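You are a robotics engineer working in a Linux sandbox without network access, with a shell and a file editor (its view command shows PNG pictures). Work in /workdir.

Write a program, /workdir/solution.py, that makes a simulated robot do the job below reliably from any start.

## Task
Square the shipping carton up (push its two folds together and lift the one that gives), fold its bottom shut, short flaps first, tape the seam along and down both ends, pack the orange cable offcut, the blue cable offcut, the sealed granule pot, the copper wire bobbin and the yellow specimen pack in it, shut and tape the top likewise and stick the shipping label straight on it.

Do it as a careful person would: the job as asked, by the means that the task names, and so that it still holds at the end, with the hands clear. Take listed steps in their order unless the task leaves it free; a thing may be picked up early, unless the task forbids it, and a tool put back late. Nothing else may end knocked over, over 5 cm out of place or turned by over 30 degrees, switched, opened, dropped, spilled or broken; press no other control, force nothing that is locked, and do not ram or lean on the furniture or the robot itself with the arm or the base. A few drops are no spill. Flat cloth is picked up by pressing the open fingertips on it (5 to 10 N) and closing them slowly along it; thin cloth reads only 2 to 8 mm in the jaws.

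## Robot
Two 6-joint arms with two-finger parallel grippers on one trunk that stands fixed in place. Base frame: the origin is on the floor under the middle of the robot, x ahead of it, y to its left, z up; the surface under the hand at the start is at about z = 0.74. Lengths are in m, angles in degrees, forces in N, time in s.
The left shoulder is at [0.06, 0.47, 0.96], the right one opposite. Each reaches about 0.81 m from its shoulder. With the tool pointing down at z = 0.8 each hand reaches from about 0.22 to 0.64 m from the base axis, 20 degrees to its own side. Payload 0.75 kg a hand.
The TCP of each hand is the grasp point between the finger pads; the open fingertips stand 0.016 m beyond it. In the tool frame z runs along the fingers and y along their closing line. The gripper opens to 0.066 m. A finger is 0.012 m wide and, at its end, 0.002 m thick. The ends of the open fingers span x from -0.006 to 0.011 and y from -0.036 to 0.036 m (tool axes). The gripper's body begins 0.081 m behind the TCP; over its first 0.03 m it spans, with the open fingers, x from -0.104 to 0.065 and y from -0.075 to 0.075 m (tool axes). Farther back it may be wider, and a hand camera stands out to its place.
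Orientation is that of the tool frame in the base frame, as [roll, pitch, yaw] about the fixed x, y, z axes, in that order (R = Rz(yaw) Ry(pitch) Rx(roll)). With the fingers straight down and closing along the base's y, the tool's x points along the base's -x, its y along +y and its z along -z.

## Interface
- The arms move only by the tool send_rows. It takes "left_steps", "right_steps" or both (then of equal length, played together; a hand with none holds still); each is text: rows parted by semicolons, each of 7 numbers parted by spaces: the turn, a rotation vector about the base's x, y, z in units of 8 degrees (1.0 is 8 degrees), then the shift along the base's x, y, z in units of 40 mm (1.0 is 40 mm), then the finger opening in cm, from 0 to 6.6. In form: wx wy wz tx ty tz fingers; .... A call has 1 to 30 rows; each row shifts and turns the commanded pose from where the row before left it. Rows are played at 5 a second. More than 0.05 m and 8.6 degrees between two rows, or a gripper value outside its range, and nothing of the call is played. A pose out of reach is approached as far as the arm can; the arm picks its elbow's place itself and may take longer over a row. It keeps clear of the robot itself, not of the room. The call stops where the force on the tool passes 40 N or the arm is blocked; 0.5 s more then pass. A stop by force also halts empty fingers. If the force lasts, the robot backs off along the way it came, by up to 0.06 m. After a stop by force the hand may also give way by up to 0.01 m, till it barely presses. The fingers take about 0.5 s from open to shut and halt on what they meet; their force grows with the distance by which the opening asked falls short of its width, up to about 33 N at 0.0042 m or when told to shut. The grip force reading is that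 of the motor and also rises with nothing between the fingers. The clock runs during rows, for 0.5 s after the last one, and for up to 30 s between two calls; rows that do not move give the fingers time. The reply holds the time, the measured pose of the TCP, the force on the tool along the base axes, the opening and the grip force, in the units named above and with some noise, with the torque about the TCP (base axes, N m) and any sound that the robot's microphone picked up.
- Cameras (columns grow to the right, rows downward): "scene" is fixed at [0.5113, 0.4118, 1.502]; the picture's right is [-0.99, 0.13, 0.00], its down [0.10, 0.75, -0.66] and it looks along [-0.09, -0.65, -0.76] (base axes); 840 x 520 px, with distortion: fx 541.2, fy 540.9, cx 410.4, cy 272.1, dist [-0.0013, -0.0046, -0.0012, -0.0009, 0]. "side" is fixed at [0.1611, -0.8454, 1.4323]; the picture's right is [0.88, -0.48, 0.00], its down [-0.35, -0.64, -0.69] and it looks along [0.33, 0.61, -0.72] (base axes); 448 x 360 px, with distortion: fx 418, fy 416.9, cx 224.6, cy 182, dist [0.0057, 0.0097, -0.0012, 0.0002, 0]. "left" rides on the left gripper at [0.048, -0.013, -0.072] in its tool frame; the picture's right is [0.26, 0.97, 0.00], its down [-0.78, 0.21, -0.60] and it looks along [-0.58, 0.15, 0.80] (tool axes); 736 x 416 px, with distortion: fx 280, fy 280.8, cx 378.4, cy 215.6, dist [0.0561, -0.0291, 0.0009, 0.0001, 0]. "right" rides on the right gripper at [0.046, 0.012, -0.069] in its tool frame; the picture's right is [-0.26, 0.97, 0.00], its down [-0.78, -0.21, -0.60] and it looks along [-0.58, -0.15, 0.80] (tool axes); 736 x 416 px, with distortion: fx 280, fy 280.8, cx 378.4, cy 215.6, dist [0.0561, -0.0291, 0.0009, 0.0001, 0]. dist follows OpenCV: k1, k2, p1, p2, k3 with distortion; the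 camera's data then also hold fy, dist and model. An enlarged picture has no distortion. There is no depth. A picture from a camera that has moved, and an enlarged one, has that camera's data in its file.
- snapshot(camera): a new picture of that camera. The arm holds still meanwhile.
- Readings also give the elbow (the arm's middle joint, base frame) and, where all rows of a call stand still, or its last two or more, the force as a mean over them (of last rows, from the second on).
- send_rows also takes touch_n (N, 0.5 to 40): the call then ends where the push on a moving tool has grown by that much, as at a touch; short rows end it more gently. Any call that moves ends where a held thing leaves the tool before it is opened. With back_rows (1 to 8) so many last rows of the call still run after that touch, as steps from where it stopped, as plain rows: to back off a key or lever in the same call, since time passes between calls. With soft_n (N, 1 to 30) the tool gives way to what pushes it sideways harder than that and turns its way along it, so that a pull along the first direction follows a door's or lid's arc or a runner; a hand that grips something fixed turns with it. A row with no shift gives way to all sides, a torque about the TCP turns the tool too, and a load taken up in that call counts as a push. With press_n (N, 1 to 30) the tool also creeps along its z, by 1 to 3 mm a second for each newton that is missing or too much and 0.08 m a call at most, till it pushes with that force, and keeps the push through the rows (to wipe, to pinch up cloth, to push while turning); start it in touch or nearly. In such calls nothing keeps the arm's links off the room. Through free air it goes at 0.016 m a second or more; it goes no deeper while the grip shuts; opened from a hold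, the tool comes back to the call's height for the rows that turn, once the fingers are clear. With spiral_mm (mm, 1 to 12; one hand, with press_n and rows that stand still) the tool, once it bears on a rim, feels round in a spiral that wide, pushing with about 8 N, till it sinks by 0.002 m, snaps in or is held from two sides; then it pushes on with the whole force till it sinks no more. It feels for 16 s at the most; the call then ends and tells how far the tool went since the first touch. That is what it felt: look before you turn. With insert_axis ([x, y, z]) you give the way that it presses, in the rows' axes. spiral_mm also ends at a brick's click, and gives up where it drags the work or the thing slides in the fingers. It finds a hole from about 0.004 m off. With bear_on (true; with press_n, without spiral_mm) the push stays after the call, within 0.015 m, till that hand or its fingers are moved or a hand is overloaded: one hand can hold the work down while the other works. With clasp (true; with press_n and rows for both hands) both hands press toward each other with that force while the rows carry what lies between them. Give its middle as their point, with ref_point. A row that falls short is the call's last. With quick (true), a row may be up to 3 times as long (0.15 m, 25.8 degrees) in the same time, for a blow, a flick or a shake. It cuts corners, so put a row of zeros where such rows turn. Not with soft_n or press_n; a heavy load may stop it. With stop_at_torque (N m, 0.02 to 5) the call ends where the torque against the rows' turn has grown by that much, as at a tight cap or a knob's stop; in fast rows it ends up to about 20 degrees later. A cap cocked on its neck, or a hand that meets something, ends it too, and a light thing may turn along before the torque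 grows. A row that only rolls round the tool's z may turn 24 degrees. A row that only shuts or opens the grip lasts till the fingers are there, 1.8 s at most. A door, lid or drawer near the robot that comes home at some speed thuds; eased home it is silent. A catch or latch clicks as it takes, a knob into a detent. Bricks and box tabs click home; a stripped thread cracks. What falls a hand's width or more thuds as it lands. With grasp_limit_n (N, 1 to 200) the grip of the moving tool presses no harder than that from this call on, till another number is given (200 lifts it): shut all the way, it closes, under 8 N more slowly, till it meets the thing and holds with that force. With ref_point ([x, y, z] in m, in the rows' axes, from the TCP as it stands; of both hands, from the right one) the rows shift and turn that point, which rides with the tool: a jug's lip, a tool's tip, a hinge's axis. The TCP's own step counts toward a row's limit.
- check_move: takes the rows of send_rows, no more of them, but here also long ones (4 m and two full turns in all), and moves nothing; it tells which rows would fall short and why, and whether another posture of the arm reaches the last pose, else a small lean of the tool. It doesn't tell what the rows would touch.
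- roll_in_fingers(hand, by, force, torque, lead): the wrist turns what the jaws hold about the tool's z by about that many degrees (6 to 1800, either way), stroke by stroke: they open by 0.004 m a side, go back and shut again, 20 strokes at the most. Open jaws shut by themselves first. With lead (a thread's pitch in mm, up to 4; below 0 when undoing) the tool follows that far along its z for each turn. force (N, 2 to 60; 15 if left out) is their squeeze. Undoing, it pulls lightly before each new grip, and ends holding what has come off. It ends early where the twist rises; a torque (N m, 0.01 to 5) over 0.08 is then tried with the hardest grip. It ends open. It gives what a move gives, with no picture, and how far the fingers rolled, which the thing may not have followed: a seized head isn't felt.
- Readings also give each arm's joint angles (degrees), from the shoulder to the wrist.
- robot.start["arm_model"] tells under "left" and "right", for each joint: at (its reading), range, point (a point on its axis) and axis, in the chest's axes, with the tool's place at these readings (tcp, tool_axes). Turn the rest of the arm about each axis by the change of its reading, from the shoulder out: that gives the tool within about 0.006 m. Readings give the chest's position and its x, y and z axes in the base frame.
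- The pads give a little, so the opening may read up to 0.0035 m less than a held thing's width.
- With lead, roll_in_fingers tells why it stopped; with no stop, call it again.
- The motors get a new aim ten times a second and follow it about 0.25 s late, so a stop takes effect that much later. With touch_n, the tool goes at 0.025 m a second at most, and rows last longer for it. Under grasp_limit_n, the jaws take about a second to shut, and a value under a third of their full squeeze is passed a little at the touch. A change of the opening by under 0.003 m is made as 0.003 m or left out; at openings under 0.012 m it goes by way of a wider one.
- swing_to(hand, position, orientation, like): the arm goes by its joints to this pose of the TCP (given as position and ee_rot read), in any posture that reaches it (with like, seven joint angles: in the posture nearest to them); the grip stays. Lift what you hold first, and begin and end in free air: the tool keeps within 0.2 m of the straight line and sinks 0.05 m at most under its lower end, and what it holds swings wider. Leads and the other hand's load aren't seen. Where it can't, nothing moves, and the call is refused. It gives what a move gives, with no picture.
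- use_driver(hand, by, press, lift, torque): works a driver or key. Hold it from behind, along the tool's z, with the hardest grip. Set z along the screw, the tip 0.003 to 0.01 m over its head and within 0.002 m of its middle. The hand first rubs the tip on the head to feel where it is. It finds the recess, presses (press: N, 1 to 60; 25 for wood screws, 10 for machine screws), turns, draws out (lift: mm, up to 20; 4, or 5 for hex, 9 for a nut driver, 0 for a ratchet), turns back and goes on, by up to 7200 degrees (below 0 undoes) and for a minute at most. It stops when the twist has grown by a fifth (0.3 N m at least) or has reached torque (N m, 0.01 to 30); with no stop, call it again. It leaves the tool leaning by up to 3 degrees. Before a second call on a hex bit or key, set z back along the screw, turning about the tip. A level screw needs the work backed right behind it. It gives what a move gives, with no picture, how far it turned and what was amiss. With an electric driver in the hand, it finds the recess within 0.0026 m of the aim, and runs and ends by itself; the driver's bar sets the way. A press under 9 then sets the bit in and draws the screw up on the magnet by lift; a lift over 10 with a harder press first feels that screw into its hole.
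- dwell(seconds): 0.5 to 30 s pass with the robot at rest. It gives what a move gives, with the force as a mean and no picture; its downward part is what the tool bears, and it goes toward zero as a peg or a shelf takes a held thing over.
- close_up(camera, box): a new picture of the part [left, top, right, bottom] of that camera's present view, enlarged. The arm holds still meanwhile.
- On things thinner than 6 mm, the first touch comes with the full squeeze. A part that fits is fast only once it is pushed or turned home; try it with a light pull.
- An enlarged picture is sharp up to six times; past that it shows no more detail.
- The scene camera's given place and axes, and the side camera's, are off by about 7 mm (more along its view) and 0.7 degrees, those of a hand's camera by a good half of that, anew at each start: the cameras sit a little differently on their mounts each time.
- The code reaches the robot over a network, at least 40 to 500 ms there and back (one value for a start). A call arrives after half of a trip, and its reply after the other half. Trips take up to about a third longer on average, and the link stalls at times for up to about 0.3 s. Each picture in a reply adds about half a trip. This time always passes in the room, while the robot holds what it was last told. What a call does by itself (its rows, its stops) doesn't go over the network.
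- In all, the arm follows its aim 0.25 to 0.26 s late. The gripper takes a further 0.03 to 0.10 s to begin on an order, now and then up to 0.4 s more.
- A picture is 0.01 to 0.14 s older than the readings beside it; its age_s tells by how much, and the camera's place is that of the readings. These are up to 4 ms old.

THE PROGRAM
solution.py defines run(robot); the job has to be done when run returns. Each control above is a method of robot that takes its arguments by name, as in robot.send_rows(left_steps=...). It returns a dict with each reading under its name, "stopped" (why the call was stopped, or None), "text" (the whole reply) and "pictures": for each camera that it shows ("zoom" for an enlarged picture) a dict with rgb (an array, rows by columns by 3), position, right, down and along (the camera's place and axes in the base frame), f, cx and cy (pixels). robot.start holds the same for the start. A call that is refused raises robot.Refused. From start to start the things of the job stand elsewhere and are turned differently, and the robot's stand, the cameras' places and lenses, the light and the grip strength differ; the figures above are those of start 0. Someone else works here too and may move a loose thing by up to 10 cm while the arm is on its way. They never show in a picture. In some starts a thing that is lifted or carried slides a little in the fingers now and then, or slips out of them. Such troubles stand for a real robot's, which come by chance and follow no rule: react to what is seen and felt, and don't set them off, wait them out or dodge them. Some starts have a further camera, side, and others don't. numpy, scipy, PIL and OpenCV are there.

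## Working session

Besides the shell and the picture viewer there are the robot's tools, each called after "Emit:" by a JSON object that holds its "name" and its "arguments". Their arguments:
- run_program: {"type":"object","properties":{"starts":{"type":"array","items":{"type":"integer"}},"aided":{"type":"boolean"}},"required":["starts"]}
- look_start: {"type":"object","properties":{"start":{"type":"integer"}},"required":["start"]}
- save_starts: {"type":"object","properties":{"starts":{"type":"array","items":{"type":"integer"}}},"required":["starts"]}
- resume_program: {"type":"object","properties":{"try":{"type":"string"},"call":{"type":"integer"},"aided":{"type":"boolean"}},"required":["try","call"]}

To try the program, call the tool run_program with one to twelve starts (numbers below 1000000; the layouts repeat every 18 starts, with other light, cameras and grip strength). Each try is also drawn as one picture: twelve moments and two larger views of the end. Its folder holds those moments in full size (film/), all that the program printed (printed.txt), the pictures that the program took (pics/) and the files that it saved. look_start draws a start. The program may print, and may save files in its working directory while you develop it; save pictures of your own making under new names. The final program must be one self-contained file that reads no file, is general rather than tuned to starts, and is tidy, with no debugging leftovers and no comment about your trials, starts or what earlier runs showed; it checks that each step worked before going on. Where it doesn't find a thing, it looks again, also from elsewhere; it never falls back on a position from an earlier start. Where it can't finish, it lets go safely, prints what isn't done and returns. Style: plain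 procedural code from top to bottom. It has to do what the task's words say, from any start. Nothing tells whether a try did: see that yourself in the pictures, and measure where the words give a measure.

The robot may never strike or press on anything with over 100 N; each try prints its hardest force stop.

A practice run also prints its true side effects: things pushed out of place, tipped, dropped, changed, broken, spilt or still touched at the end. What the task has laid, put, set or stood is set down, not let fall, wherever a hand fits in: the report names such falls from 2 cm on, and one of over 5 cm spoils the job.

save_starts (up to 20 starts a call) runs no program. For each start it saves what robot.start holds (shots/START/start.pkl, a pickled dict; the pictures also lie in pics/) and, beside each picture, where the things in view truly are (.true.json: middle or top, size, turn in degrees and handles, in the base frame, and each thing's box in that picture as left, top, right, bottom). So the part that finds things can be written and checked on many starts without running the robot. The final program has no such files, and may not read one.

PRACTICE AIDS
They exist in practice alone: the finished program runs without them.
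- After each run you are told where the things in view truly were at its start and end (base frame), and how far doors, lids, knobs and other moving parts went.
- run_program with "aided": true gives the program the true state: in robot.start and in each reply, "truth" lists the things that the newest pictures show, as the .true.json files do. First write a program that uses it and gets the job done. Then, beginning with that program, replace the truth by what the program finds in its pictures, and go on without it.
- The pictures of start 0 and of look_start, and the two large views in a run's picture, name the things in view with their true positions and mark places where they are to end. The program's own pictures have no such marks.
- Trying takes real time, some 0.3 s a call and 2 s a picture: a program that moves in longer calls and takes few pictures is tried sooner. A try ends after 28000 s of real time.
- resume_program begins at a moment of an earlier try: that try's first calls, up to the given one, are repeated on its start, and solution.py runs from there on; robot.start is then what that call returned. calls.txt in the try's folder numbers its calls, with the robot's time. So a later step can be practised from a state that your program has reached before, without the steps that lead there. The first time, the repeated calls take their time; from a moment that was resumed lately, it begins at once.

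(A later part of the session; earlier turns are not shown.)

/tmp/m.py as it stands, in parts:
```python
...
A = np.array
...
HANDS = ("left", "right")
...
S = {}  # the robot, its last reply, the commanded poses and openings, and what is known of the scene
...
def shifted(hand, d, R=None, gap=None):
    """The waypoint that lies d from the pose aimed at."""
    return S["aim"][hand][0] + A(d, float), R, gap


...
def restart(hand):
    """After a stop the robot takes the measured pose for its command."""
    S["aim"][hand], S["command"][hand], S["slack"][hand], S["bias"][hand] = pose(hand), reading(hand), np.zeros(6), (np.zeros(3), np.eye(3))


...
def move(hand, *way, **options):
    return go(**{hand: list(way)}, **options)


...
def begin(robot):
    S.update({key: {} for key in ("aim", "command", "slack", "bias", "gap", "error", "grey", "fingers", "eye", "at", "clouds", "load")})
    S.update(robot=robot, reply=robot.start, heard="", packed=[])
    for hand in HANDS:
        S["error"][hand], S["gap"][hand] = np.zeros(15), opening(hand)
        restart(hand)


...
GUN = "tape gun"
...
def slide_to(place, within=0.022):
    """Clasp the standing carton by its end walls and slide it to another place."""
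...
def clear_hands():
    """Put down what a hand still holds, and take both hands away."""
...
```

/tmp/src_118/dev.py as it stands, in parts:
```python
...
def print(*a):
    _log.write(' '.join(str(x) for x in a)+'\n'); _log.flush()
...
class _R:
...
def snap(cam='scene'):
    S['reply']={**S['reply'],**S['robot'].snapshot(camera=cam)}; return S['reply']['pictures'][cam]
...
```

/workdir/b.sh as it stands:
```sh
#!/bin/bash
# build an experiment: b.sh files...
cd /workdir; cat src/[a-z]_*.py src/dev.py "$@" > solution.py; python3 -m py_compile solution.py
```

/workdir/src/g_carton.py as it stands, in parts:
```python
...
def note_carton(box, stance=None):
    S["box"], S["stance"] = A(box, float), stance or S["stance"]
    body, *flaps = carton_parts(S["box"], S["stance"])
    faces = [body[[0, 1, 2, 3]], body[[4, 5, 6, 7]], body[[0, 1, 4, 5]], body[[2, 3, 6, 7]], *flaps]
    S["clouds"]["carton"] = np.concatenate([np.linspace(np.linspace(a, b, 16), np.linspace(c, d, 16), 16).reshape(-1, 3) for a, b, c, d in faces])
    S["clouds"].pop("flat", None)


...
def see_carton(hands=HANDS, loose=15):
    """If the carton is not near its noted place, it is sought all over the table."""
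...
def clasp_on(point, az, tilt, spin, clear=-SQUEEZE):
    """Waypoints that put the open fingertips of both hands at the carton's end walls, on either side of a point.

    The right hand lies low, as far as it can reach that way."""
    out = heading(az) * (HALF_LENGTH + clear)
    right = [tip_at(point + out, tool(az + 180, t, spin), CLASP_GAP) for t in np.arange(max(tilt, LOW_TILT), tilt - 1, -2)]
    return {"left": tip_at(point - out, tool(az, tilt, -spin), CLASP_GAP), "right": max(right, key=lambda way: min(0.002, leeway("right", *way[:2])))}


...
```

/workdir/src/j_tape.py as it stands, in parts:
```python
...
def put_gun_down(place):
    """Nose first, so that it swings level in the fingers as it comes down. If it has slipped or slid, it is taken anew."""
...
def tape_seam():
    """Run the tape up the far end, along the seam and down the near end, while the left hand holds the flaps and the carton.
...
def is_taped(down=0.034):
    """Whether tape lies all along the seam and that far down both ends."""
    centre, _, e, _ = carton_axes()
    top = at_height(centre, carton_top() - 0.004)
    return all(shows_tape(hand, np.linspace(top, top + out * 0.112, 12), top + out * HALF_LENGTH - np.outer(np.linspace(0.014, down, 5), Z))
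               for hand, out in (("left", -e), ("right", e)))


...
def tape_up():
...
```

```bash
cd /workdir; sed -i 's/key=lambda way: min(0.002, leeway("right"/key=lambda way: min(0, leeway("right"/' src/g_carton.py
cat > dev/s7.py <<'EOF'
def run(robot):
    begin(_R(robot)); S.update(pickle.load(open('/workdir/dev/st230.pkl','rb')))
    for h in HANDS: restart(h)
    S['gap']['right']=0
    try:
        move('left',shifted('left',Z*0.07))
        tape_seam(); snap('scene'); put_gun_down(S['gun home']); print('gun',S['at'][GUN],S['gun home']); see_carton(loose=20); print('box',S['box'],is_taped())
        slide_to(A([0.425,-0.1,-45])); print('box',S['box'])
        tape_up(); print('gun',S['at'][GUN],'box',S['box'])
        note_carton(S['box']+[0.03,0.2,-35,0,0,0,0,0]); see_carton(loose=20); print('box',S['box'])
    except Exception: print('CRASH',traceback.format_exc()[-700:])
    clear_hands()
EOF
./b.sh dev/s7.py; ls
```

```text
__pycache__
b.sh
dev
g.sh
lib.py
mk.py
pics
runs
shots
solution.py
src
src_bak1
start0
```

Emit:
{"name": "resume_program", "arguments": {"try": "118_start230", "call": 524, "aided": true}}

```text
start 230: the program ran to its end; ended at 1902 s after 251 calls; force stops 0; side effects: none; picture: runs/122_start230/film.png
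truly, at the start (base frame, m): shipping carton middle [0.44, -0.215, 0.742], turned -90.0 degrees; orange cable offcut middle [0.375, -0.04, 0.754], turned 0.0 degrees; shipping carton inside top [0.395, -0.215, 0.828], turned -90.0 degrees; blue cable offcut middle [0.375, 0.02, 0.752], turned 0.0 degrees; sealed granule pot middle [0.378, 0.122, 0.76], turned 159.0 degrees; copper wire bobbin middle [0.504, 0.208, 0.758], turned 161.0 degrees; yellow specimen pack middle [0.51, 0.115, 0.754], turned -90.0 degrees; shipping label middle [0.56, 0.0, 0.815], turned -90.0 degrees; shipping carton left bottom flap middle [0.35, -0.18, 0.749], turned to 0.0 degrees (shut 90.0, open 0.0); shipping carton front bottom flap middle [0.346, -0.215, 0.742], turned to 0.0 degrees (shut 90.0, open 0.0); shipping carton left wall middle [0.44, -0.18, 0.749], turned to 2.0 degrees (shut 90.0, open 0.0); shipping carton left top flap middle [0.53, -0.18, 0.749], turned to 0.0 degrees (shut 90.0, open 0.0); shipping carton back bottom flap middle [0.346, -0.385, 0.752], turned to 0.0 degrees (shut 90.0, open 0.0); shipping carton front top flap middle [0.534, -0.215, 0.742], turned to 0.0 degrees (shut 90.0, open 0.0); shipping carton back wall middle [0.44, -0.385, 0.752], turned to 178.0 degrees (shut 90.0, open 0.0); shipping carton right bottom flap middle [0.35, -0.42, 0.745], turned to -0.0 degrees (shut 90.0, open 0.0)
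truly, at the end (base frame, m): shipping carton middle [0.439, -0.107, 0.792], turned -51.0 degrees; blue cable offcut middle [0.317, -0.181, 0.759], turned -48.0 degrees; shipping label middle [0.56, 0.0, 0.815], turned -90.0 degrees; red tape gun middle [0.466, -0.628, 0.769], turned 11.0 degrees; shipping carton right top flap middle [0.422, -0.224, 0.839], turned to 90.1 degrees (shut 90.0, open 0.0); shipping carton back top flap middle [0.339, -0.191, 0.843], turned to 90.1 degrees (shut 90.0, open 0.0); shipping carton back wall middle [0.306, -0.219, 0.792], turned to 90.5 degrees (shut 90.0, open 0.0)
truly, parts that move: shipping carton left bottom flap turns from 90 (shut) to 0 (open) degrees: 0 at the start, 0 to 89.8 on the way, 89.7 at the end; shipping carton front bottom flap turns from 90 (shut) to 0 (open) degrees: 0 at the start, 0 to 90 on the way, 90 at the end; shipping carton left wall turns from 90 (shut) to 0 (open) degrees: 2 at the start, 2 to 89.5 on the way, 89.5 at the end; shipping carton left top flap turns from 90 (shut) to 0 (open) degrees: 0 at the start, 0 to 90 on the way, 90 at the end; shipping carton back bottom flap turns from 90 (shut) to 0 (open) degrees: 0 at the start, 0 to 90 on the way, 90 at the end; shipping carton front top flap turns from 90 (shut) to 0 (open) degrees: 0 at the start, 0 to 90.3 on the way, 90.3 at the end; shipping carton back wall turns from 90 (shut) to 0 (open) degrees: 178 at the start, 90.5 to 178 on the way, 90.5 at the end; shipping carton right bottom flap turns from 90 (shut) to 0 (open) degrees: -0 at the start, -0 to 89.8 on the way, 89.7 at the end
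```

```bash
cd /workdir; cat runs/122_start230/printed.txt | cut -c1-250 | tail -30; tail -40 runs/122_start230/log.txt | cut -c1-220
```

```text
  STOP 42 ['take_gun:1596', 'put_gun_down:1610'] stopped in row 17 (right hand): the held thing left the tool; the commanded pose is now th
gun [ 0.3804 -0.6723 13.8069] [ 0.3747 -0.6598 10.4821]
  BOX 67 upright 359 -149 -56 0 85 86 57 56 301/312
   T  C(427 -100 792) yaw-56 W=89 rb=90 bt=53 ft=53 lt=88 rt=90
  NO TAPE 69 left
box [  0.3588  -0.1486 -56.2298   0.1203  85.1331  85.606   57.0164  55.6188] False
  STOP 77 ['carry:1228', 'slide_to:1448'] right: row 3 (row 3: joint 2 at its end; short by 0.01 m and 4.0 degrees)
  STOP 79 ['carry:1233', 'slide_to:1448'] right: row 1 (row 1: joint 2 at its end; short by 0.005 m and 0.0 degrees)
  BOX 82 upright 389 -129 -49 0 85 87 57 55 269/280
   T  C(450 -74 792) yaw-49 W=89 fb=90 lb=90 rb=90 bt=53 ft=53 lt=88 rt=90
  STOP 86 ['carry:1228', 'slide_to:1448'] right: row 1 (row 1: joint 2 at its end; short by 0.005 m and 1.0 degrees)
  STOP 88 ['carry:1233', 'slide_to:1448'] right: row 2 (row 2: joint 2 at its end; short by 0.006 m and 0.0 degrees)
  BOX 91 upright 386 -129 -51 0 85 87 56 55 273/283
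   T  C(449 -76 792) yaw-51 W=90 fb=90 lb=90 rb=90 bt=53 ft=53 lt=88 rt=90
  STOP 98 ['carry:1228', 'slide_to:1448'] right: row 1 (row 1: joint 2 at its end; short by 0.017 m and 7.0 degrees)
  STOP 100 ['carry:1233', 'slide_to:1448'] right: row 2 (row 2: joint 2 at its end; short by 0.007 m and 0.0 degrees)
  BOX 103 upright 389 -131 -50 0 85 87 56 55 273/290
   T  C(452 -77 792) yaw-51 W=89 fb=90 lb=90 rb=90 bt=53 ft=53 lt=88 rt=90
  STOP 107 ['carry:1228', 'slide_to:1448'] right: row 1 (row 1: joint 2 at its end; short by 0.004 m and 1.0 degrees)
  STOP 109 ['carry:1233', 'slide_to:1448'] right: row 3 (row 3: joint 2 at its end; short by 0.006 m and 0.0 degrees)
  BOX 112 upright 388 -132 -52 0 85 87 56 55 274/288
   T  C(452 -81 792) yaw-52 W=89 fb=90 lb=90 rb=90 bt=53 ft=53 lt=88 rt=90
box [  0.3878  -0.1325 -51.9417   0.4203  85.465   87.2169  56.0739  54.5733]
  STOP 120 ['carry:1233', 'slide_to:1448'] right: row 1 (row 1: joint 2 at its end; short by 0.006 m and 0.0 degrees)
  BOX 123 upright 378 -164 -49 0 85 87 55 55 318/340
   T  C(441 -108 792) yaw-50 W=89 rb=90 bt=53 ft=53 lt=88 rt=90
  GUN 138 47 0 -1 0 -6 42/80 grip 26.0
  BOX 170 upright 376 -162 -50 0 86 87 56 55 317/324
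   T  C(440 -108 792) yaw-51 W=90 rb=90 bt=53 ft=53 lt=88 rt=90
  NO TAPE 172 left
  GUN 187 47 0 -2 0 -6 38/83 grip 26.2
    ~ 211 rip, snap, rip
    ~ 212 snap
  BOX 223 upright 377 -161 -51 1 88 89 91 91 287/316
   T  C(439 -107 792) yaw-51 W=90 bt=90 ft=90 lt=90 rt=90
gun [ 0.3825 -0.6597 11.7547] box [  0.3768  -0.1612 -50.6019   0.5688  87.763   88.5585  90.8643  91.1174]
  NOT SEEN 236 upright
  BOX 249 upright 377 -161 -50 1 89 88 92 88 273/310
   T  C(439 -107 792) yaw-51 W=90 bt=90 ft=90 lt=90 rt=90
box [  0.3768  -0.1614 -50.4883   0.6212  88.6282  87.9473  92.0557  87.8577]
```

View /workdir/runs/122_start230/film.png

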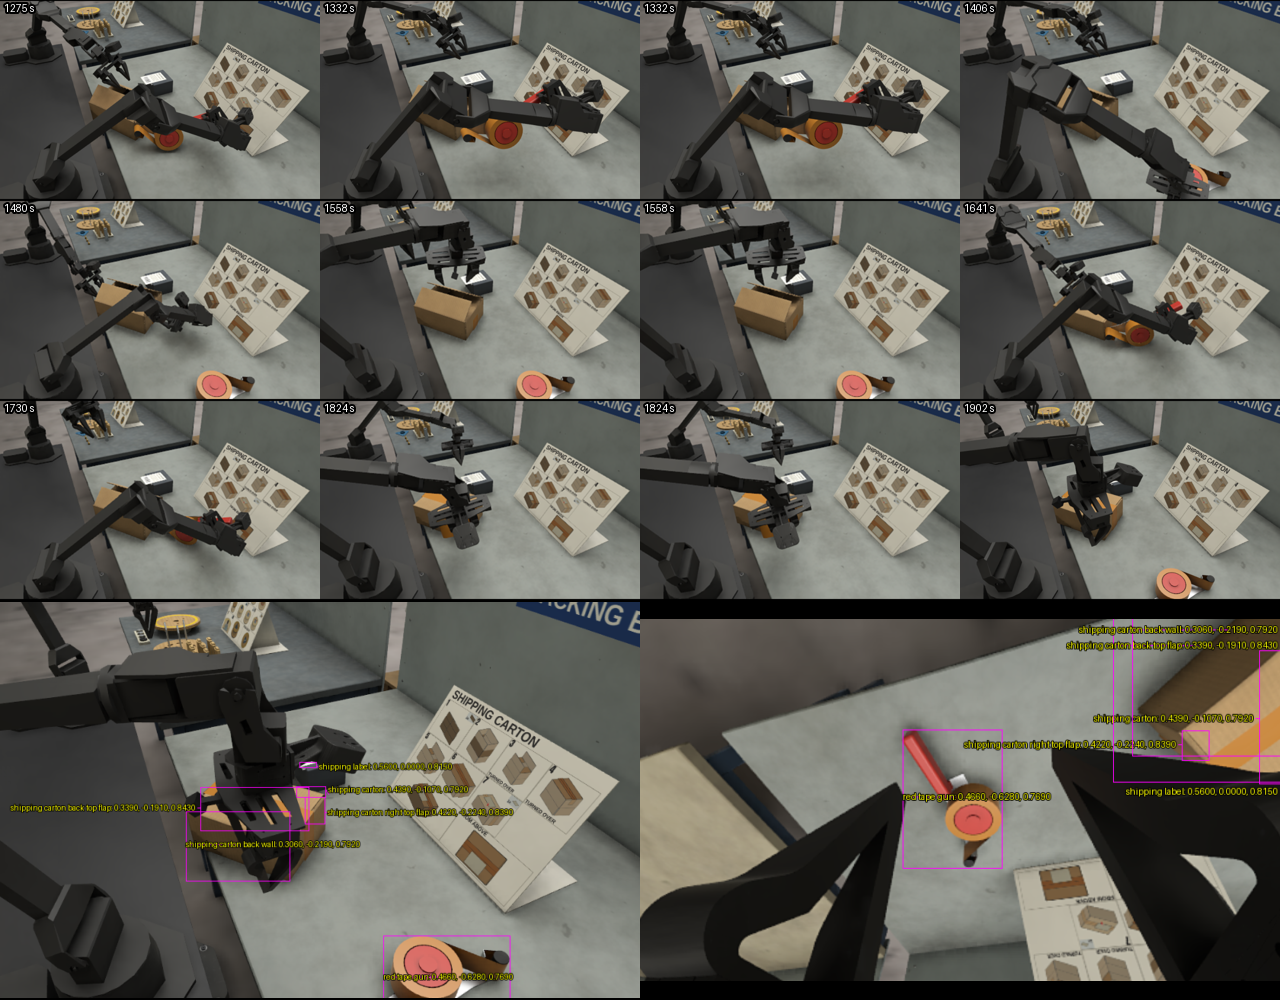

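```bash
cd /workdir; sed -i 's/key=lambda way: min(0, leeway("right"/key=lambda way: min(0.01, leeway("right"/' src/g_carton.py; awk '$1>=138 && $1<=156' runs/122_start230/trace.txt | cut -c1-210; echo; awk '$1>=187 && $1<=197' runs/122_start230/trace.txt | cut -c1-210; head -3 runs/122_start230/trace.txt
```

```text
139 t1605 travel:777<tape_seam:1682<tape_up:1735 r(602 -393 863) e(-4 -2 1) F(2 -3 4) g22.8
140 t1607 settle:263<tape_seam:1685<tape_up:1735 r(605 -391 862) e(-1 1 0) F(-10 3 5) g22.8
141 t1609 travel:777<hold_down:1663<tape_seam:1686 l(376 -156 920) e(-3 8 -4) F(-6 12 1) g66.0
142 t1613 hold_down:1664<tape_seam:1686<tape_up:1735 l(384 -173 851) e(6 -8 40) F(-3 8 16) g66.0
143 t1616 roll:1657<tape_wall:1676<tape_seam:1687 r(596 -381 862) e(1 -1 0) F(13 -5 -3) g22.4
144 t1618 roll:1657<tape_wall:1676<tape_seam:1687 r(590 -375 863) e(3 -5 1) F(13 -6 -5) g22.4
145 t1619 roll:1657<tape_wall:1676<tape_seam:1687 r(589 -375 864) e(5 -8 2) F(14 -8 -5) g22.4
146 t1620 roll:1657<tape_wall:1676<tape_seam:1687 r(586 -371 865) e(5 -8 3) F(18 -8 -4) g22.4
147 t1622 roll:1657<tape_wall:1676<tape_seam:1687 r(583 -367 865) e(5 -8 3) F(17 -8 -5) g22.8
148 t1625 roll:1657<tape_wall:1676<tape_seam:1687 r(585 -385 859) e(-2 1 -3) F(-10 4 3) g22.1
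149 t1627 roll:1657<tape_wall:1676<tape_seam:1687 r(581 -383 861) e(2 -5 -1) F(15 -5 -5) g22.1
150 t1628 roll:1657<tape_wall:1676<tape_seam:1687 r(578 -381 861) e(2 -7 -1) F(16 -7 -7) g22.1
151 t1630 roll:1657<tape_wall:1676<tape_seam:1687 r(574 -375 859) e(2 -5 -3) F(15 -8 -7) g22.1
152 t1631 roll:1657<tape_wall:1676<tape_seam:1687 r(572 -374 859) e(3 -8 -3) F(16 -8 -7) g22.1
153 t1635 roll:1657<tape_wall:1676<tape_seam:1687 r(601 -371 856) e(-3 1 -6) F(-13 2 1) g22.1
154 t1636 roll:1657<tape_wall:1676<tape_seam:1687 r(595 -362 856) e(-1 1 -6) F(13 -4 -6) g21.8
155 t1638 roll:1657<tape_wall:1676<tape_seam:1687 r(592 -361 857) e(0 -1 -5) F(12 -4 -7) g21.8
156 t1640 roll:1657<tape_wall:1676<tape_seam:1687 r(591 -360 858) e(2 -5 -4) F(13 -6 -6) g22.1

188 t1730 travel:777<tape_seam:1682<tape_up:1735 r(591 -396 852) e(-8 -1 -11) F(2 -1 -2) g21.8
189 t1731 settle:263<tape_seam:1685<tape_up:1735 r(600 -395 864) e(1 0 2) F(-11 3 -1) g21.8
190 t1733 travel:777<hold_down:1663<tape_seam:1686 l(374 -156 922) e(-2 7 -2) F(-3 6 1) g66.0
191 t1738 hold_down:1664<tape_seam:1686<tape_up:1735 l(377 -174 850) e(1 -11 40) F(-2 8 18) g66.0
192 t1740 roll:1657<tape_wall:1676<tape_seam:1687 r(590 -382 862) e(1 0 -1) F(13 -3 -10) g21.8
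193 t1742 roll:1657<tape_wall:1676<tape_seam:1687 r(586 -381 866) e(5 -7 4) F(16 -7 -8) g21.8
194 t1748 roll:1657<tape_wall:1679<tape_seam:1687 r(582 -370 923) e(3 0 0) F(2 0 -9) g22.4
195 t1751 tape_seam:1690<tape_up:1735 l(332 -116 851) e(0 -7 26) F(2 -7 4) g66.0
197 t1759 roll:1657<tape_seam:1691<tape_up:1735 r(487 -253 1057) e(6 0 2) F(8 2 -4) g21.8
1 t1280  l(374 -164 874) e(-4 10 -45) F(0 1 -2) g66.0
2 t1281 travel:777<tape_seam:1682 r(597 -395 856) e(0 -3 -5) F(11 -2 3) g24.5
3 t1283 settle:263<tape_seam:1685 r(596 -394 857) e(-1 -1 -4) F(11 -2 0) g24.5
```

```bash
cd /workdir; cat src/dev.py; cat dev/s1.py; cat g.sh; ls shots | tr '\n' ' '; ls shots/1000 shots/1000/pics
```

```text
# ================================================================ DEV ONLY
import glob, pickle, copy, time, traceback
np.set_printoptions(precision=4, suppress=True, linewidth=200)
_log=open('log.txt','w'); _tr=open('trace.txt','w'); _hist={}; _n=[0]
import sys
def print(*a):
    _log.write(' '.join(str(x) for x in a)+'\n'); _log.flush()
def _key(): r=S['reply']; return (r['time_s'],tuple(r['left_position']),tuple(r['right_position']))
class _R:
    def __init__(s,r): s._r=r; s.start=r.start; s.Refused=r.Refused
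    def __getattr__(s,n):
        f=getattr(s._r,n)
        def g(**k):
            r=f(**k); m=re.search(r'heard: .*',r.get('text','')); _n[0]+=1
            if m and not re.fullmatch(r'heard: (rip,? ?)*',m.group(0).strip()): print("    ~",_n[0],m.group(0)[7:90].strip())
            elif m: _tr.write('   rip x%d\n'%m.group(0).count('rip'))
            return r
        return g
def init(robot):
    begin(_R(robot))
    if robot.start['time_s']>0:
        best=(9,None,None); k=_key()
        for f in sorted(glob.glob('/workdir/runs/*/state2.pkl')):
            for kk,v in pickle.load(open(f,'rb')).items():
                d=abs(kk[0]-k[0])*0.001+np.abs(A(kk[1])-k[1]).max()+np.abs(A(kk[2])-k[2]).max()
                if d<=best[0]: best=(d,f,v)
        S.update(best[2])
        S.setdefault('packed',[])
        print('resumed',best[1][14:-11],'%.4f'%best[0],S.get('stage'))
def mark(tag=''):
    S['reply']=S['robot'].dwell(seconds=0.5); S['stage']=tag
    _hist[_key()]=copy.deepcopy({k:v for k,v in S.items() if k not in('robot','reply')}); pickle.dump(_hist,open('state2.pkl','wb')); print('MARK',tag,'call',_n[0],'t=',S['reply']['time_s'])
def f3(v,k=1000): return ' '.join('%d'%round(x*k) for x in v)
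def show(tag,hs=HANDS,q=False):
    r=S['reply']
    print(' ',tag,*[f"{h[0]}({f3(fingertips(h))}) e({f3(pose(h)[0]-S['aim'][h][0])}) F({f3(r[h+'_contact_force'],1)})"+(f" q({f3(np.delete(r[h+'_joint angles'],2),1)})" if q else '') for h in ([hs] if isinstance(hs,str) else hs)])
_go=go
def go(**kw):
    why=_go(**kw); fr=sys._getframe(1); ch=[]
    while fr and len(ch)<3 and fr.f_code.co_name not in('stages','run'):
        if fr.f_code.co_name not in('g','go','move','together','<lambda>','<listcomp>','<genexpr>'): ch.append('%s:%d'%(fr.f_code.co_name,fr.f_lineno))
        fr=fr.f_back
    r=S['reply']; _tr.write('%d t%d %s '%(_n[0],r['time_s'],'<'.join(ch))+' '.join(f"{h[0]}({f3(fingertips(h))}) e({f3(pose(h)[0]-S['aim'][h][0])}) F({f3(r[h+'_contact_force'],1)}) g{opening(h)*1e3:.1f}" for h in HANDS if kw.get(h))+(' STOP '+why[:70] if why else '')+'\n'); _tr.flush()
    if why and 'changed by as much' not in why: print('  STOP',_n[0],ch[:2],why.replace('the force on the tool','F').replace(' hand out of reach, approached as far as the arm can','').replace(' (1 is at the shoulder)','')[:90])
    return why
def truth(name):
    for t in S['reply'].get('truth',[]):
        if t['name']==name: return t
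def snap(cam='scene'):
    S['reply']={**S['reply'],**S['robot'].snapshot(camera=cam)}; return S['reply']['pictures'][cam]
def carton(tag=''):
    o={}
    for t in S['reply'].get('truth',[]):
        n=t['name'].replace('shipping carton','').strip()
        if 'carton' in t['name'] and 'now' in t:
            k=''.join(w[0] for w in n.split()); v=t['now']
            if k=='bw': v=180-v
            if k[1]=='w': k='W'
            o[k[:2]]='%s=%.0f'%(k[:2],v)
        elif t['name']=='shipping carton': o['A']="C(%s) yaw%d"%(f3(t['centre']),t['yaw'])
        elif n=='inside top' and t['centre'][2]>0.84: o['B']='M(%s)'%f3(t['centre'])
    print('   T',tag,' '.join(o[k] for k in sorted(o,key=lambda k:k[::-1]) if not o[k].endswith(('=0','=-0','=1','=-1'))))
def wall():
    for t in S['reply'].get('truth',[]):
        if t['name'].endswith(('left wall','right wall')): return t['now']
        if t['name'].endswith('back wall'): return 180-t['now']
def cframe():
    if truth('shipping carton') is None: snap('scene')
    if truth('shipping carton') is None: snap('side')
    t=truth('shipping carton'); c=A(t['centre']); c[2]=TABLE; a=t['yaw']; return c,a,heading(a),heading(a+90)
def zoomat(cam,P,half):
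    if cam in HANDS or 'cam'+cam not in S: pic=snap(cam); S['cam'+cam]={**{k:A(v) for k,v in pic.items() if k!='rgb'},'rgb_h':pic['rgb'].shape[0],'rgb_w':pic['rgb'].shape[1]}
    p=S['cam'+cam]; d=A(P)-p['position']; z=d@p['along']; c=A([p['f']*(d@p['right'])/z+p['cx'],p['f']*(d@p['down'])/z+p['cy']]); r=half*p['f']/np.linalg.norm(d)
    S['reply']={**S['reply'],**S['robot'].close_up(camera=cam,box=[int(b) for b in(max(0,c[0]-r*1.6),max(0,c[1]-r),min(p['rgb_w']-1,c[0]+r*1.6),min(p['rgb_h']-1,c[1]+r))])}
def chk(h,w,tag=''):
    q,D=joints_for(h,w[0],w[1]); print('  ik',tag,h[0],'D=%.3f'%D,f3(q,1),'' if reaches(h,w[0],w[1]) else 'NO')

_looks=[]; _look=look; S_TRUTH={}
def look(camera):
    r=S['robot'].snapshot(camera=camera); v=view_of(camera,r['pictures'][camera])
    for t in r.get('truth',[]): S_TRUTH[t['name']]=t
    S['reply']={**S['reply'],'truth':r.get('truth',[])}
    _looks.append(dict(camera=camera,at=np.round(v['given'][0],4),reply={k:x for k,x in S['reply'].items() if k not in('pictures','text')},tag=S.get('tag',''),error=dict(S['error']),grey=dict(S['grey']),extra=copy.deepcopy({k:S[k] for k in('box','gun','flat') if k in S})))
    pickle.dump(_looks,open('looks.pkl','wb')); return v

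_fit=fit; _fits=[]
def fit(*a,**k):
    r=_fit(*a,**k); _fits.append(r); del _fits[:-12]; return r
def agreed(x):
    for r in _fits[::-1]:
        if len(r[0])>=len(x) and np.allclose(r[0][:len(x)],x): return '%d/%d'%tuple(r[2].sum(0))
def wrapf(name,after=None):
    f=globals()[name]
    def g(*a,**k):
        S['tag']=name if name!='survey' else 'survey'; t=time.process_time(); r=f(*a,**k)
        if after: after(a,r)
        return r
    globals()[name]=g
def _box(a,r): print('  BOX',_n[0],S['stance'],f3(S['box'][:2]),f3(S['box'][2:],1),agreed(S['box'])); carton()
def _flat(a,r):
    t=S_TRUTH.get('shipping carton'); print('  FLAT',f3(S['at']['flat'][:2]),'%.1f'%S['at']['flat'][2],'true',f3((A(t['centre'])+0.085*heading(t['yaw']))[:2]) if t else '',t and t['yaw'])
def _surv(a,r): print('  edge %.3f'%S['edge'],'leaflet',S['at'].get('leaflet'))
wrapf('sees_carton',lambda a,r:_box(a,r) if r else print('  NOT SEEN',_n[0],S['stance'])); wrapf('see_flat',_flat); wrapf('survey',_surv); wrapf('search',lambda a,r:print('  searched',a[0]))
wrapf('take',lambda a,r:print('  [%d] take'%_n[0],a[0],a[1][:10],r,'tilt %d'%np.degrees(np.arccos(min(1,-a[2][2,2]))),'gap %.1f'%(opening(a[0])*1e3)))
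wrapf('set_down',lambda a,r:print('  set',a[0],f3(a[2][:2]),'%d'%a[2][2],r)); wrapf('move_item')
wrapf('touch',lambda a,r:r and print('    touched',a[0],f3(fingertips(a[0])),'F',f3(S['reply'][a[0]+'_contact_force'],1)))
wrapf('sees_gun',lambda a,r:print('  GUN',_n[0],f3(S['gun'][:2],1),f3(S['gun'][2:]),agreed(S['gun']),'grip',S['reply']['right_grip_force']))
wrapf('shows_tape',lambda a,r:r or print('  NO TAPE',_n[0],a[0]))
wrapf('take_label',lambda a,r:print('  HELD',_n[0],r[0],f3(r[1][:2]),f3(r[1][2:],1),agreed(r[1])))
wrapf('put_in',lambda a,r:r or print('  NOT IN',_n[0],a[0]))
wrapf('draw_near',lambda a,r:print('  drew',_n[0],a[0],a[1]))
wrapf('bend_pair',lambda a,r:r or print('  JAM',_n[0]))
def stages(robot,steps):
    init(robot); names=[n for n,_ in steps]; first=names.index(S['stage'])+1 if S.get('stage') in names else 0
    for n,f in steps[first:]:
        try: f()
        except Failed as e: print('FAILED',n,_n[0],e); snap('scene'); return
        except Exception: print('CRASH',traceback.format_exc()[-700:]); return
        mark(n)
def inside():
    c,a,e,n=carton_axes(); S['tag']='inside'; look_from('right',*vantage('right',around(c,0.09),-90 if abs(a+90)<20 else a,82))
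    print('   IN',*['%s(%s)'%(k.split()[-1][:3],f3(A(t['centre']-c-Z*TABLE)@rot(Z,a))) for k in ITEMS for t in [truth(k)] if t and np.linalg.norm((t['centre']-c)[:2])<0.14]); carton()
def lab():
    t=S_TRUTH.get('shipping label'); c=S_TRUTH.get('shipping carton')
    if t and c: print('   L',t['centre'],'off',wrap(t['yaw']-c['yaw'],90),'tilt',t['tilt'],t['foot_top_z'])
STEPS=[('survey',survey),('opened',square_up),('stood',stand_bottom_up),('atwork',lambda:carry_to(work_place())),
 ('longs',shut_flaps),('pics',tape_up),('upright',stand_upright),*[('p'+k.split()[0],lambda k=k:pack(k)) for k in ITEMS],('atwork2',lambda:(carry_to(work_place()),inside())),('longs2',shut_flaps),('pics2',tape_up),
 ('label',stick_label),('end',lambda:(check_label(),lab()))]
_drag=drag_flat
def drag_flat(goal): mark('cleared'); print('goal',goal); _drag(goal); mark('dragged')
def run(robot): stages(robot,STEPS); clear_hands()
#!/bin/bash
for d in /workdir/runs/$1_*; do echo "== $(basename $d)"; grep "STOP\|FAILED\|NO TAPE\|NOT SEEN\|JAM\|NOT IN\|HELD\|  L \|CRASH\|searched\|drew\|~" $d/log.txt | cut -c1-170; done
0 1 10 1000 1001 1002 1003 1004 1005 1006 1007 1008 1009 1010 1011 1012 1013 1014 1015 1016 1017 1018 1019 1020 1021 1022 1023 1024 1025 1026 1027 1028 1029 1030 1031 1032 1033 1034 1035 1036 1037 1038 1039 1040 1041 1042 1043 1044 1045 1046 1047 1048 1049 1050 1051 1052 1053 1054 1055 1056 1057 1058 1059 11 12 13 14 15 16 17 2 221 230 3 4 5 6 7 8 9 shots/1000:
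pics
start.pkl

shots/1000/pics:
000_left.json
000_left.png
000_left.true.json
000_right.json
000_right.png
000_right.true.json
000_scene.json
000_scene.png
000_scene.true.json
000_side.json
000_side.png
000_side.true.json
```

```bash
cd /workdir; cat src/c_things.py | sed -n 1,234p; cat src/e_survey.py
```

```text
# ---------------------------------------------------------------- calibration

ERROR_SPREAD = A([0.5, 0.5, 0.5, 2, 2, 2, 0.004, 0.004, 0.004, 0.002, 0.002, 0.006, 0.35, 0.35, 0.35])
FINGER_CORNERS = A([[0.0075, -0.033, 0.017], [0.0075, 0.033, 0.017]])


def flat_shape(x):
    place = frame(*x[:3])
    panels = ((-0.2025, -0.0375, 0.1325, 0.0075, 0.0135), (-0.0325, 0.2025, 0.1365, 0.0135, 0.0135), (0.0375, 0.2025, 0.132, 0.003, 0.008),
              (-0.2025, 0.0325, 0.1345, 0.002, 0.002), (-0.2055, 0.2055, 0.049, 0.005, 0.012))
    return [("card", [place([(a, -t, za), (a, t, za), (b, t, zb), (b, -t, zb)]) for a, b, t, za, zb in panels])]


def finger_corners(views):
    """Where the corners of the open fingertips lie in a hand's pictures; they are what stays dark in all of them."""
    bright, (p, R) = np.max([view["bright"] for view in views], 0), views[0]["read"]
    found = []
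    for corner in FINGER_CORNERS:
        at, beyond = project(views[0], p + A([corner, corner + A([1, -20 * corner[1], 1]) / 1000]) @ R.T, np.zeros(15))
        left, top = np.int32(at) - 50
        patch = bright[top:top + 100, left:left + 100]
        _, labels, stats, _ = cv2.connectedComponentsWithStats(np.uint8(patch < np.percentile(patch, [5, 70]).mean()))
        pixels = np.argwhere(labels == 1 + np.argmax(stats[1:, 4]))[:, ::-1] + [left, top]
        found.append(pixels[np.argmax(pixels @ (beyond - at))])
    return A(found)


def finger_mask(views):
    """The pixels that a hand's open fingers hide."""
    dark = np.uint8(np.sort([view["bright"] for view in views], 0)[-2] < 0.5)
    return np.float32(cv2.dilate(cv2.morphologyEx(dark, cv2.MORPH_OPEN, np.ones((3, 3))), np.ones((9, 9))))


def calibrate(views, flat):
    """Find the errors of both arms and cameras, and the flat carton's pose, from pictures of it."""
    first = {h: next(view for view in views if view["camera"] == h) for h in HANDS}
    corners = {h: finger_corners([view for view in views if view["camera"] == h]) for h in HANDS}

    def errors(x):
        return {"left": x[3:18], "right": x[18:]}

    def corner_misses(x):
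        on_hand = {h: np.r_[np.zeros(9), errors(x)[h][9:]] for h in HANDS}
        return np.ravel([project(first[h], first[h]["read"][0] + FINGER_CORNERS @ first[h]["read"][1].T, on_hand[h]) - corners[h] for h in HANDS]) / 2

    x, sd, agree = fit(views, flat_shape, np.r_[flat, np.zeros(30)], np.r_[0.05, 0.05, 10, ERROR_SPREAD, ERROR_SPREAD],
                      (45, 35, 25, 18, 12, 8, 5, 3), errors, corner_misses)
    return x[:3], errors(x), agree


# ---------------------------------------------------------------- finding things

ORANGE, BLUE, POT, BOBBIN, PACK = "orange cable offcut", "blue cable offcut", "sealed granule pot", "copper wire bobbin", "yellow specimen pack"
# colour, length, width, height
ITEMS = {ORANGE: ("orange", 0.15, 0.028, 0.028), BLUE: ("blue", 0.15, 0.024, 0.024), POT: ("red", 0.044, 0.044, 0.04),
         BOBBIN: ("copper", 0.048, 0.048, 0.036), PACK: ("yellow", 0.084, 0.042, 0.028)}
TAGS = {BOBBIN: (0.0305, 0.0127), PACK: (0.07, 0.027)}  # the white tags on their tops
LABEL = (0.114, 0.076, TABLE + 0.075)
FEEDER = block((-0.026, 0.084), (-0.059, 0.059), (0, 0.075))
# the tape gun's own axes: from the middle of its handle, x toward the nose, y toward the roll, z along the roll's axis
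GUN = "tape gun"
GUN_HEIGHT = TABLE + 0.029
HANDLE = block((-0.058, 0.07), (-0.0105, 0.0105), (-0.013, 0.013))
HUB = drum(0.0365, (0.027,), (0.13, 0.0265))
ROLL = drum(0.0535, (-0.025, 0.025), (0.13, 0.0265))
NOSE = block((0.17, 0.25), (-0.05, 0.02), (-0.029, 0.029))
ROLLER, ROLLER_RADIUS = A([0.234, -0.0335, 0]), 0.012
BAND = np.concatenate([drum(ROLLER_RADIUS, (-0.025, 0.025), ROLLER[:2]), block((0.183,), (0.03,), (-0.025, 0.025))])  # the tape from the roll to the roller


def plan_grid(x, y, z, cell):
    return np.mgrid[x[0]:x[1]:cell, y[0]:y[1]:cell, z:z + 1][..., 0].transpose(1, 2, 0)


def spread_out(views, grid, image):
    """The median over the views of an image of each, laid on the points of a grid; NaN where none sees it."""
    layers = []
    for view in views:
        pixels, (place, axes) = project(view, grid), placed(view)
        seen = in_sight(view, pixels) & ((grid - place) @ axes[:, 2] > 0.04) & (place[2] - grid[..., 2] > 0.4 * np.linalg.norm(grid - place, axis=2))
        layers.append(np.ma.masked_array(sample(np.float32(image(view)), pixels), ~seen))
    return np.float32(np.ma.median(np.ma.stack(layers), 0).filled(np.nan))


def votes_for(views, colour, grid, holes=1):
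    """For each point of a grid: 1 where the views show the colour, -1 where they show another, 0 where none can tell.

    Holes of up to so many cells, such as a glare or a tag, are filled."""
    votes = np.nan_to_num(2 * spread_out(views, grid, lambda view: likeness(view, colour)) - 1)
    return cv2.morphologyEx(votes, cv2.MORPH_CLOSE, np.ones((holes, holes)))


def best_place(votes, grid, pattern, azimuths):
    """Where a pattern of weighted rectangles (x from, x to, y from, y to, weight; later ones cover earlier ones) gathers most votes."""
    cell, best = grid[1, 0, 0] - grid[0, 0, 0], (-9,)
    half = int(np.abs(A(pattern)[:, :4]).max() * 1.42 / cell) + 1
    offsets = np.mgrid[-half:half + 1, -half:half + 1].transpose(1, 2, 0) * cell
    for az in azimuths:
        x, y = (offsets @ rot(Z, az)[:2, :2]).transpose(2, 0, 1)
        owner = np.max([(k + 1) * ((x >= a) & (x <= b) & (y >= c) & (y <= d)) for k, (a, b, c, d, _) in enumerate(pattern)], 0)
        kernel = (np.r_[0, A(pattern)[:, 4]] / np.maximum(1, np.bincount(owner.ravel(), minlength=len(pattern) + 1)))[owner]
        scores = cv2.filter2D(votes, -1, np.float32(kernel), borderType=cv2.BORDER_CONSTANT)
        at = np.unravel_index(np.argmax(scores), scores.shape)
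        best = max(best, (scores[at], *grid[at][:2], az))
    return A(best[1:]), best[0]


def patch(length, width, rim):
    return [(-length / 2 - rim, length / 2 + rim, -width / 2 - rim, width / 2 + rim, -0.3), (-length / 2, length / 2, -width / 2, width / 2, 0.7)]


def refine(views, shape, rough, least=12, share=0.5):
    """Fit a shape's place on the table from a rough one; None unless most of its outline agrees."""
    x, _, agree = fit(views, shape, rough, (0.015, 0.015, 10), (14, 8, 5, 3))
    return x if agree[:, 0].sum() >= max(least, share * agree[:, 1].sum()) else None


def find_flat(views):
    grid = plan_grid((0.1, 0.68), (-0.7, 0.2), TABLE + 0.008, 0.006)
    rough, score = best_place(votes_for(views, "card", grid), grid, patch(0.41, 0.27, 0.03), range(-135, -44, 3))
    return rough if score > 0.3 else None


def item_corners(name):
    _, length, width, height = ITEMS[name]
    if "cable" in name:
        return drum(width / 2, (-length / 2, length / 2))[:, ::-1] + Z * height / 2
    return drum(width / 2, (0, height)) if length == width else block((-length / 2, length / 2), (-width / 2, width / 2), (0, height))


def item_shape(name):
    colour, _, _, height = ITEMS[name]
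    parts = [(colour, drum(0.022, (0.03, 0.04)) if name == POT else item_corners(name))] * (name != BOBBIN)
    if name in TAGS:
        parts.append(("white", block(*A(TAGS[name])[:, None] * [-0.5, 0.5], (height,))))
    return lambda x: [(colour, [frame(*x)(corners)]) for colour, corners in parts]


def find_item(views, name, x_range, y_range):
    """An item's x, y and azimuth, or None."""
    colour, length, width, height = ITEMS[name]
    grid = plan_grid(x_range, y_range, TABLE + height * (0.5 if "cable" in name else 1), 0.003)
    if name in TAGS:
        votes, (length, width) = tag_votes(views, name, grid), TAGS[name]
    else:
        votes = votes_for(views, colour, grid, 9 if name == POT else 1)
    if "label" in S["at"]:
        votes[(np.abs((grid - at_height(S["at"]["label"], 0)) @ rot(Z, S["at"]["label"][2]) - X * 0.015)[..., :2] < (0.075, 0.062)).all(2)] = -1
    for _ in range(10):
        rough, score = best_place(votes, grid, patch(length, width, 0.012), range(-90, 90, 180 if name == POT else 6))
        place = refine(views, item_shape(name), rough, least=8, share=0.7 if name == BOBBIN else 0.55) if score > 0.15 else None
        if place is not None:
            return place
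        votes[np.linalg.norm(grid[..., :2] - rough[:2], axis=2) < 0.025] = -1
    return None


def tag_votes(views, name, grid):
    """Votes for white, where the item's own colour lies near and no other item's right beside it."""
    votes = np.nan_to_num(np.clip(spread_out(views, grid, lambda view: 2 * above_table(view) - 1), -1, 1), nan=-0.5)
    own = np.max([votes_for([view], ITEMS[name][0], grid) for view in views], 0)
    other = np.max([votes_for(views, colour, grid) for colour in {"red", "yellow", "card"} - {ITEMS[name][0], name == PACK and "card"}], 0)
    return np.where((cv2.dilate(own, np.ones((25, 25))) > 0.3) & (cv2.dilate(other, np.ones((7, 7))) < 0.3), votes, np.float32(-1))


def above_table(view):
    """How much whiter than the table each pixel is."""
    return view["white"] - np.median(view["white"][(view["bright"] > 0.55) & (view["strength"] < 0.08)])


def label_shape(x):
    length, width, height = LABEL
    return [("white", [frame(*x, height)(block((-length / 2, length / 2), (-width / 2, width / 2), (0,)))]),
            ("dull", [frame(*x)(FEEDER)])]


def find_label(views):
    """The middle of the label on its feeder, and the azimuth from its free end to its far end."""
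    grid = plan_grid((0.3, 0.75), (-0.25, 0.35), LABEL[2], 0.003)
    votes = np.nan_to_num(np.clip(spread_out(views, grid, lambda view: view["white"] + 0.5), -1, 1))
    rough, score = best_place(votes, grid, [(-0.024, 0.082, -0.057, 0.057, -0.5), (-0.055, 0.057, -0.038, 0.038, 0.5)], range(-45, 46, 3))
    return refine(views, label_shape, rough) if score > 0.3 else None


def gun_shape(x):
    place = frame(*x, GUN_HEIGHT)
    return [("red", [place(HANDLE)]), ("red", [place(HUB)])]


def find_gun(views):
    grid = plan_grid((0.15, 0.8), (-0.9, 0.1), TABLE + 0.048, 0.004)
    pattern = [(-0.07, 0.08, -0.03, 0.03, -0.2), (-0.058, 0.07, -0.011, 0.011, 0.4), (0.1, 0.16, -0.004, 0.056, 0.4)]
    rough, score = best_place(votes_for(views, "red", grid, 7), grid, pattern, range(-180, 180, 3))
    return refine(views, gun_shape, rough) if score > 0.3 else None


def filled(corners, cell=0.012):
    """Points all over an upright convex thing, from its corners."""
    hull = np.float32(corners[cv2.convexHull(np.float32(corners[:, :2]), returnPoints=False)[:, 0], :2])
    low, high = corners.min(0), corners.max(0)
    rim = np.concatenate([np.linspace(a, b, int(np.linalg.norm(b - a) / cell) + 1, endpoint=False) for a, b in zip(hull, np.roll(hull, -1, 0))])
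    inner = [p for p in plan_grid((low[0], high[0]), (low[1], high[1]), 0, cell).reshape(-1, 3)[:, :2] if cv2.pointPolygonTest(hull, tuple(p), False) > 0]
    sides = [np.c_[rim, np.full(len(rim), z)] for z in np.linspace(high[2], low[2], int((high[2] - low[2]) / cell) + 1, endpoint=False)]
    return np.concatenate([*sides, np.c_[np.reshape(inner, (-1, 2)), np.full(len(inner), high[2])]])


def find_table(views):
    """The x of the table's near edge and the y of its left edge."""
    grid = plan_grid((0.15, 0.72), (-0.8, 0.62), TABLE, 0.004)
    level = spread_out(views, grid, above_table)
    warm = spread_out(views, grid, lambda view: np.log((view["rgb"][..., 0] + 0.04) / (view["rgb"][..., 1] + 0.04)))
    bare = (np.abs(level) < 0.7) & (np.abs(warm - np.nanmedian(warm[40:90])) < 0.03)
    rows, columns = bare[:, 25:260].mean(1), bare[40:].mean(0)
    near = grid[max(k for k in range(45) if k < 5 or rows[k - 3:k].max() < 0.15), 0, 0]
    return near, grid[0, min(k for k in range(250, len(columns)) if k > len(columns) - 4 or columns[k:k + 3].max() < 0.15), 1]


def leaflet_sheet(half_width, cell):
    """Points on the leaning leaflet, from the middle of its foot."""
    return plan_grid((0.008, 0.305), (-half_width, half_width), 0, cell) @ rot(Y, 60)


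def find_leaflet(views):
    """The leaflet's foot (x, y, azimuth), from the plane on which the views agree about its print; None if it does not stand near."""
    prints = [np.float32(np.clip(cv2.GaussianBlur(view["white"], (0, 0), 3) - cv2.GaussianBlur(view["white"], (0, 0), 9), -0.4, 0.4)) for view in views]
    sheet, best = leaflet_sheet(0.36, 0.006), (1, None)
    for x, az in product(np.arange(0.45, 0.68, 0.007), range(-16, 17, 4)):
        grid = frame(x, -0.3, az)(sheet)
        layers = A([sample(image, pixels) * in_sight(view, pixels) for view, image in zip(views, prints) for pixels in [project(view, grid)]])
        agreed = np.convolve((layers.sum(0) ** 2 - (layers ** 2).sum(0)).sum(0), np.ones(60), "same") / (layers ** 2).sum()
        best = max(best, (agreed.max(), np.r_[grid[0, agreed.argmax(), :2] - 0.004 * X[:2], az]), key=lambda tried: tried[0])
    return best[1]


# ---------------------------------------------------------------- the survey

LOOKOUTS = {
    "right": [((0.25, -0.33, 1.12), (0, 0, 0)), ((0.4, -0.25, 1), (-60, 40, 180)), ((0.3, -0.15, 1), (75, 40, 90)),
              ((0.4, -0.2, 1), (150, 30, -90)), ((0.3, -0.45, 1), (60, 50, 180)), ((0.36, -0.6, 1.1), (0, 0, 0))],
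    "left": [((0.4, 0.24, 1.08), (0, 0, 0)), ((0.4, 0.05, 1), (-120, 20, -90)), ((0.4, 0.2, 1), (-135, 50, 0)),
             ((0.35, 0.1, 1), (-30, 50, 180)), ((0.25, 0.05, 1.1), (15, 20, 180)), ((0.25, 0.15, 1.1), (0, 0, 0))]}
GUN_SPOTS = [("right", 0.4, -0.6), ("right", 0.5, -0.45), ("right", 0.45, -0.75), ("right", 0.42, -0.3), ("right", 0.35, -0.05)]
ITEM_SPOTS = [("left", 0.42, 0.12), ("left", 0.42, 0.35), ("left", 0.58, 0.05), ("left", 0.58, 0.28), ("right", 0.42, -0.1), ("right", 0.42, -0.4)]
FLAT = block((-0.2055, 0.2055), (-0.1365, 0.1365), (0, 0.013))


def note(name, place):
    """Keep a thing's place, and the points that it fills."""
    if name == GUN:
        parts = [part + Z * (GUN_HEIGHT - TABLE) for part in (HANDLE, ROLL, NOSE)]
    else:
        parts = [item_corners(name)] if name in ITEMS else [FLAT] if name == "flat" else [FEEDER, block((-0.057, -0.026), (-0.04, 0.04), (0.07, 0.075))]
    S["at"][name] = A(place)
    S["clouds"][name] = np.concatenate([filled(frame(*place)(part)) for part in parts])


def seek(name, views, near=None):
    """Find a thing in these views, within 0.14 m of a place if one is given, and note where it is."""
    if name in ITEMS:
        ranges = [(v - 0.2, v + 0.2) for v in near[:2]] if near is not None else ((S["edge"] - 0.05, 0.74), (-0.45, S["side"] + 0.05))
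        place = find_item(views, name, *ranges)
    else:
        place = {GUN: find_gun, "label": find_label}[name](views)
    if place is not None:
        note(name, place)
    return place is not None


def finds(name):
    """Look for a thing from one place after another until it is found."""
    for slope, (hand, x, y) in product((65, 50, 78), GUN_SPOTS if name == GUN else ITEM_SPOTS):
        travel(**{h: REST[h] for h in HANDS if h != hand})
        if seek(name, [look_from(hand, *vantage(hand, around((x, y), 0.15), slope=slope))]):
            return True
    return False


def search(name):
    if not finds(name):
        raise Failed("the %s was not found" % name)


def survey():
    """Calibrate both arms on the flat carton, and find all things."""
    S["clouds"]["platform"] = filled(PLATFORM, 0.02)
    for lift in (0, 0.02, 0.04):
        views = []
        travel(**REST)
        for hand, lookouts in LOOKOUTS.items():
            views += [look_from(hand, p + Z * lift, tool(*angles)) for p, angles in lookouts]
            travel(**{hand: REST[hand]})
        rough = find_flat(views)
        if rough is not None:
            flat, errors, agree = calibrate(views, rough)
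            if all(sum(good > max(30, 0.75 * seen) for good, seen in half) >= 3 for half in np.split(agree, 2)):
                break
    else:
        raise Failed("the flat carton was not found")
    S["error"] = errors
    by_hand = {h: [view for view in views if view["camera"] == h] for h in HANDS}
    for h in HANDS:
        rebase(h)
        view = by_hand[h][0]
        (p, R), (place, axes) = view["read"], view["given"]
        S["eye"][h] = dict(camera=h, K=view["K"], size=view["size"], open=True, read=None, given=((place - p) @ R, R.T @ axes))
        S["fingers"][h] = finger_mask(by_hand[h])
    note("flat", flat)
    (S["edge"], S["side"]), leaflet = find_table(views), find_leaflet(views)
    if leaflet is not None:
        S["at"]["leaflet"], S["clouds"]["leaflet"] = leaflet, frame(*leaflet)(leaflet_sheet(0.235, 0.012)).reshape(-1, 3)
    for name in [name for name in (GUN, "label", *ITEMS) if not seek(name, by_hand["right"][::5] if name == GUN else by_hand["left"])]:
        search(name)
```

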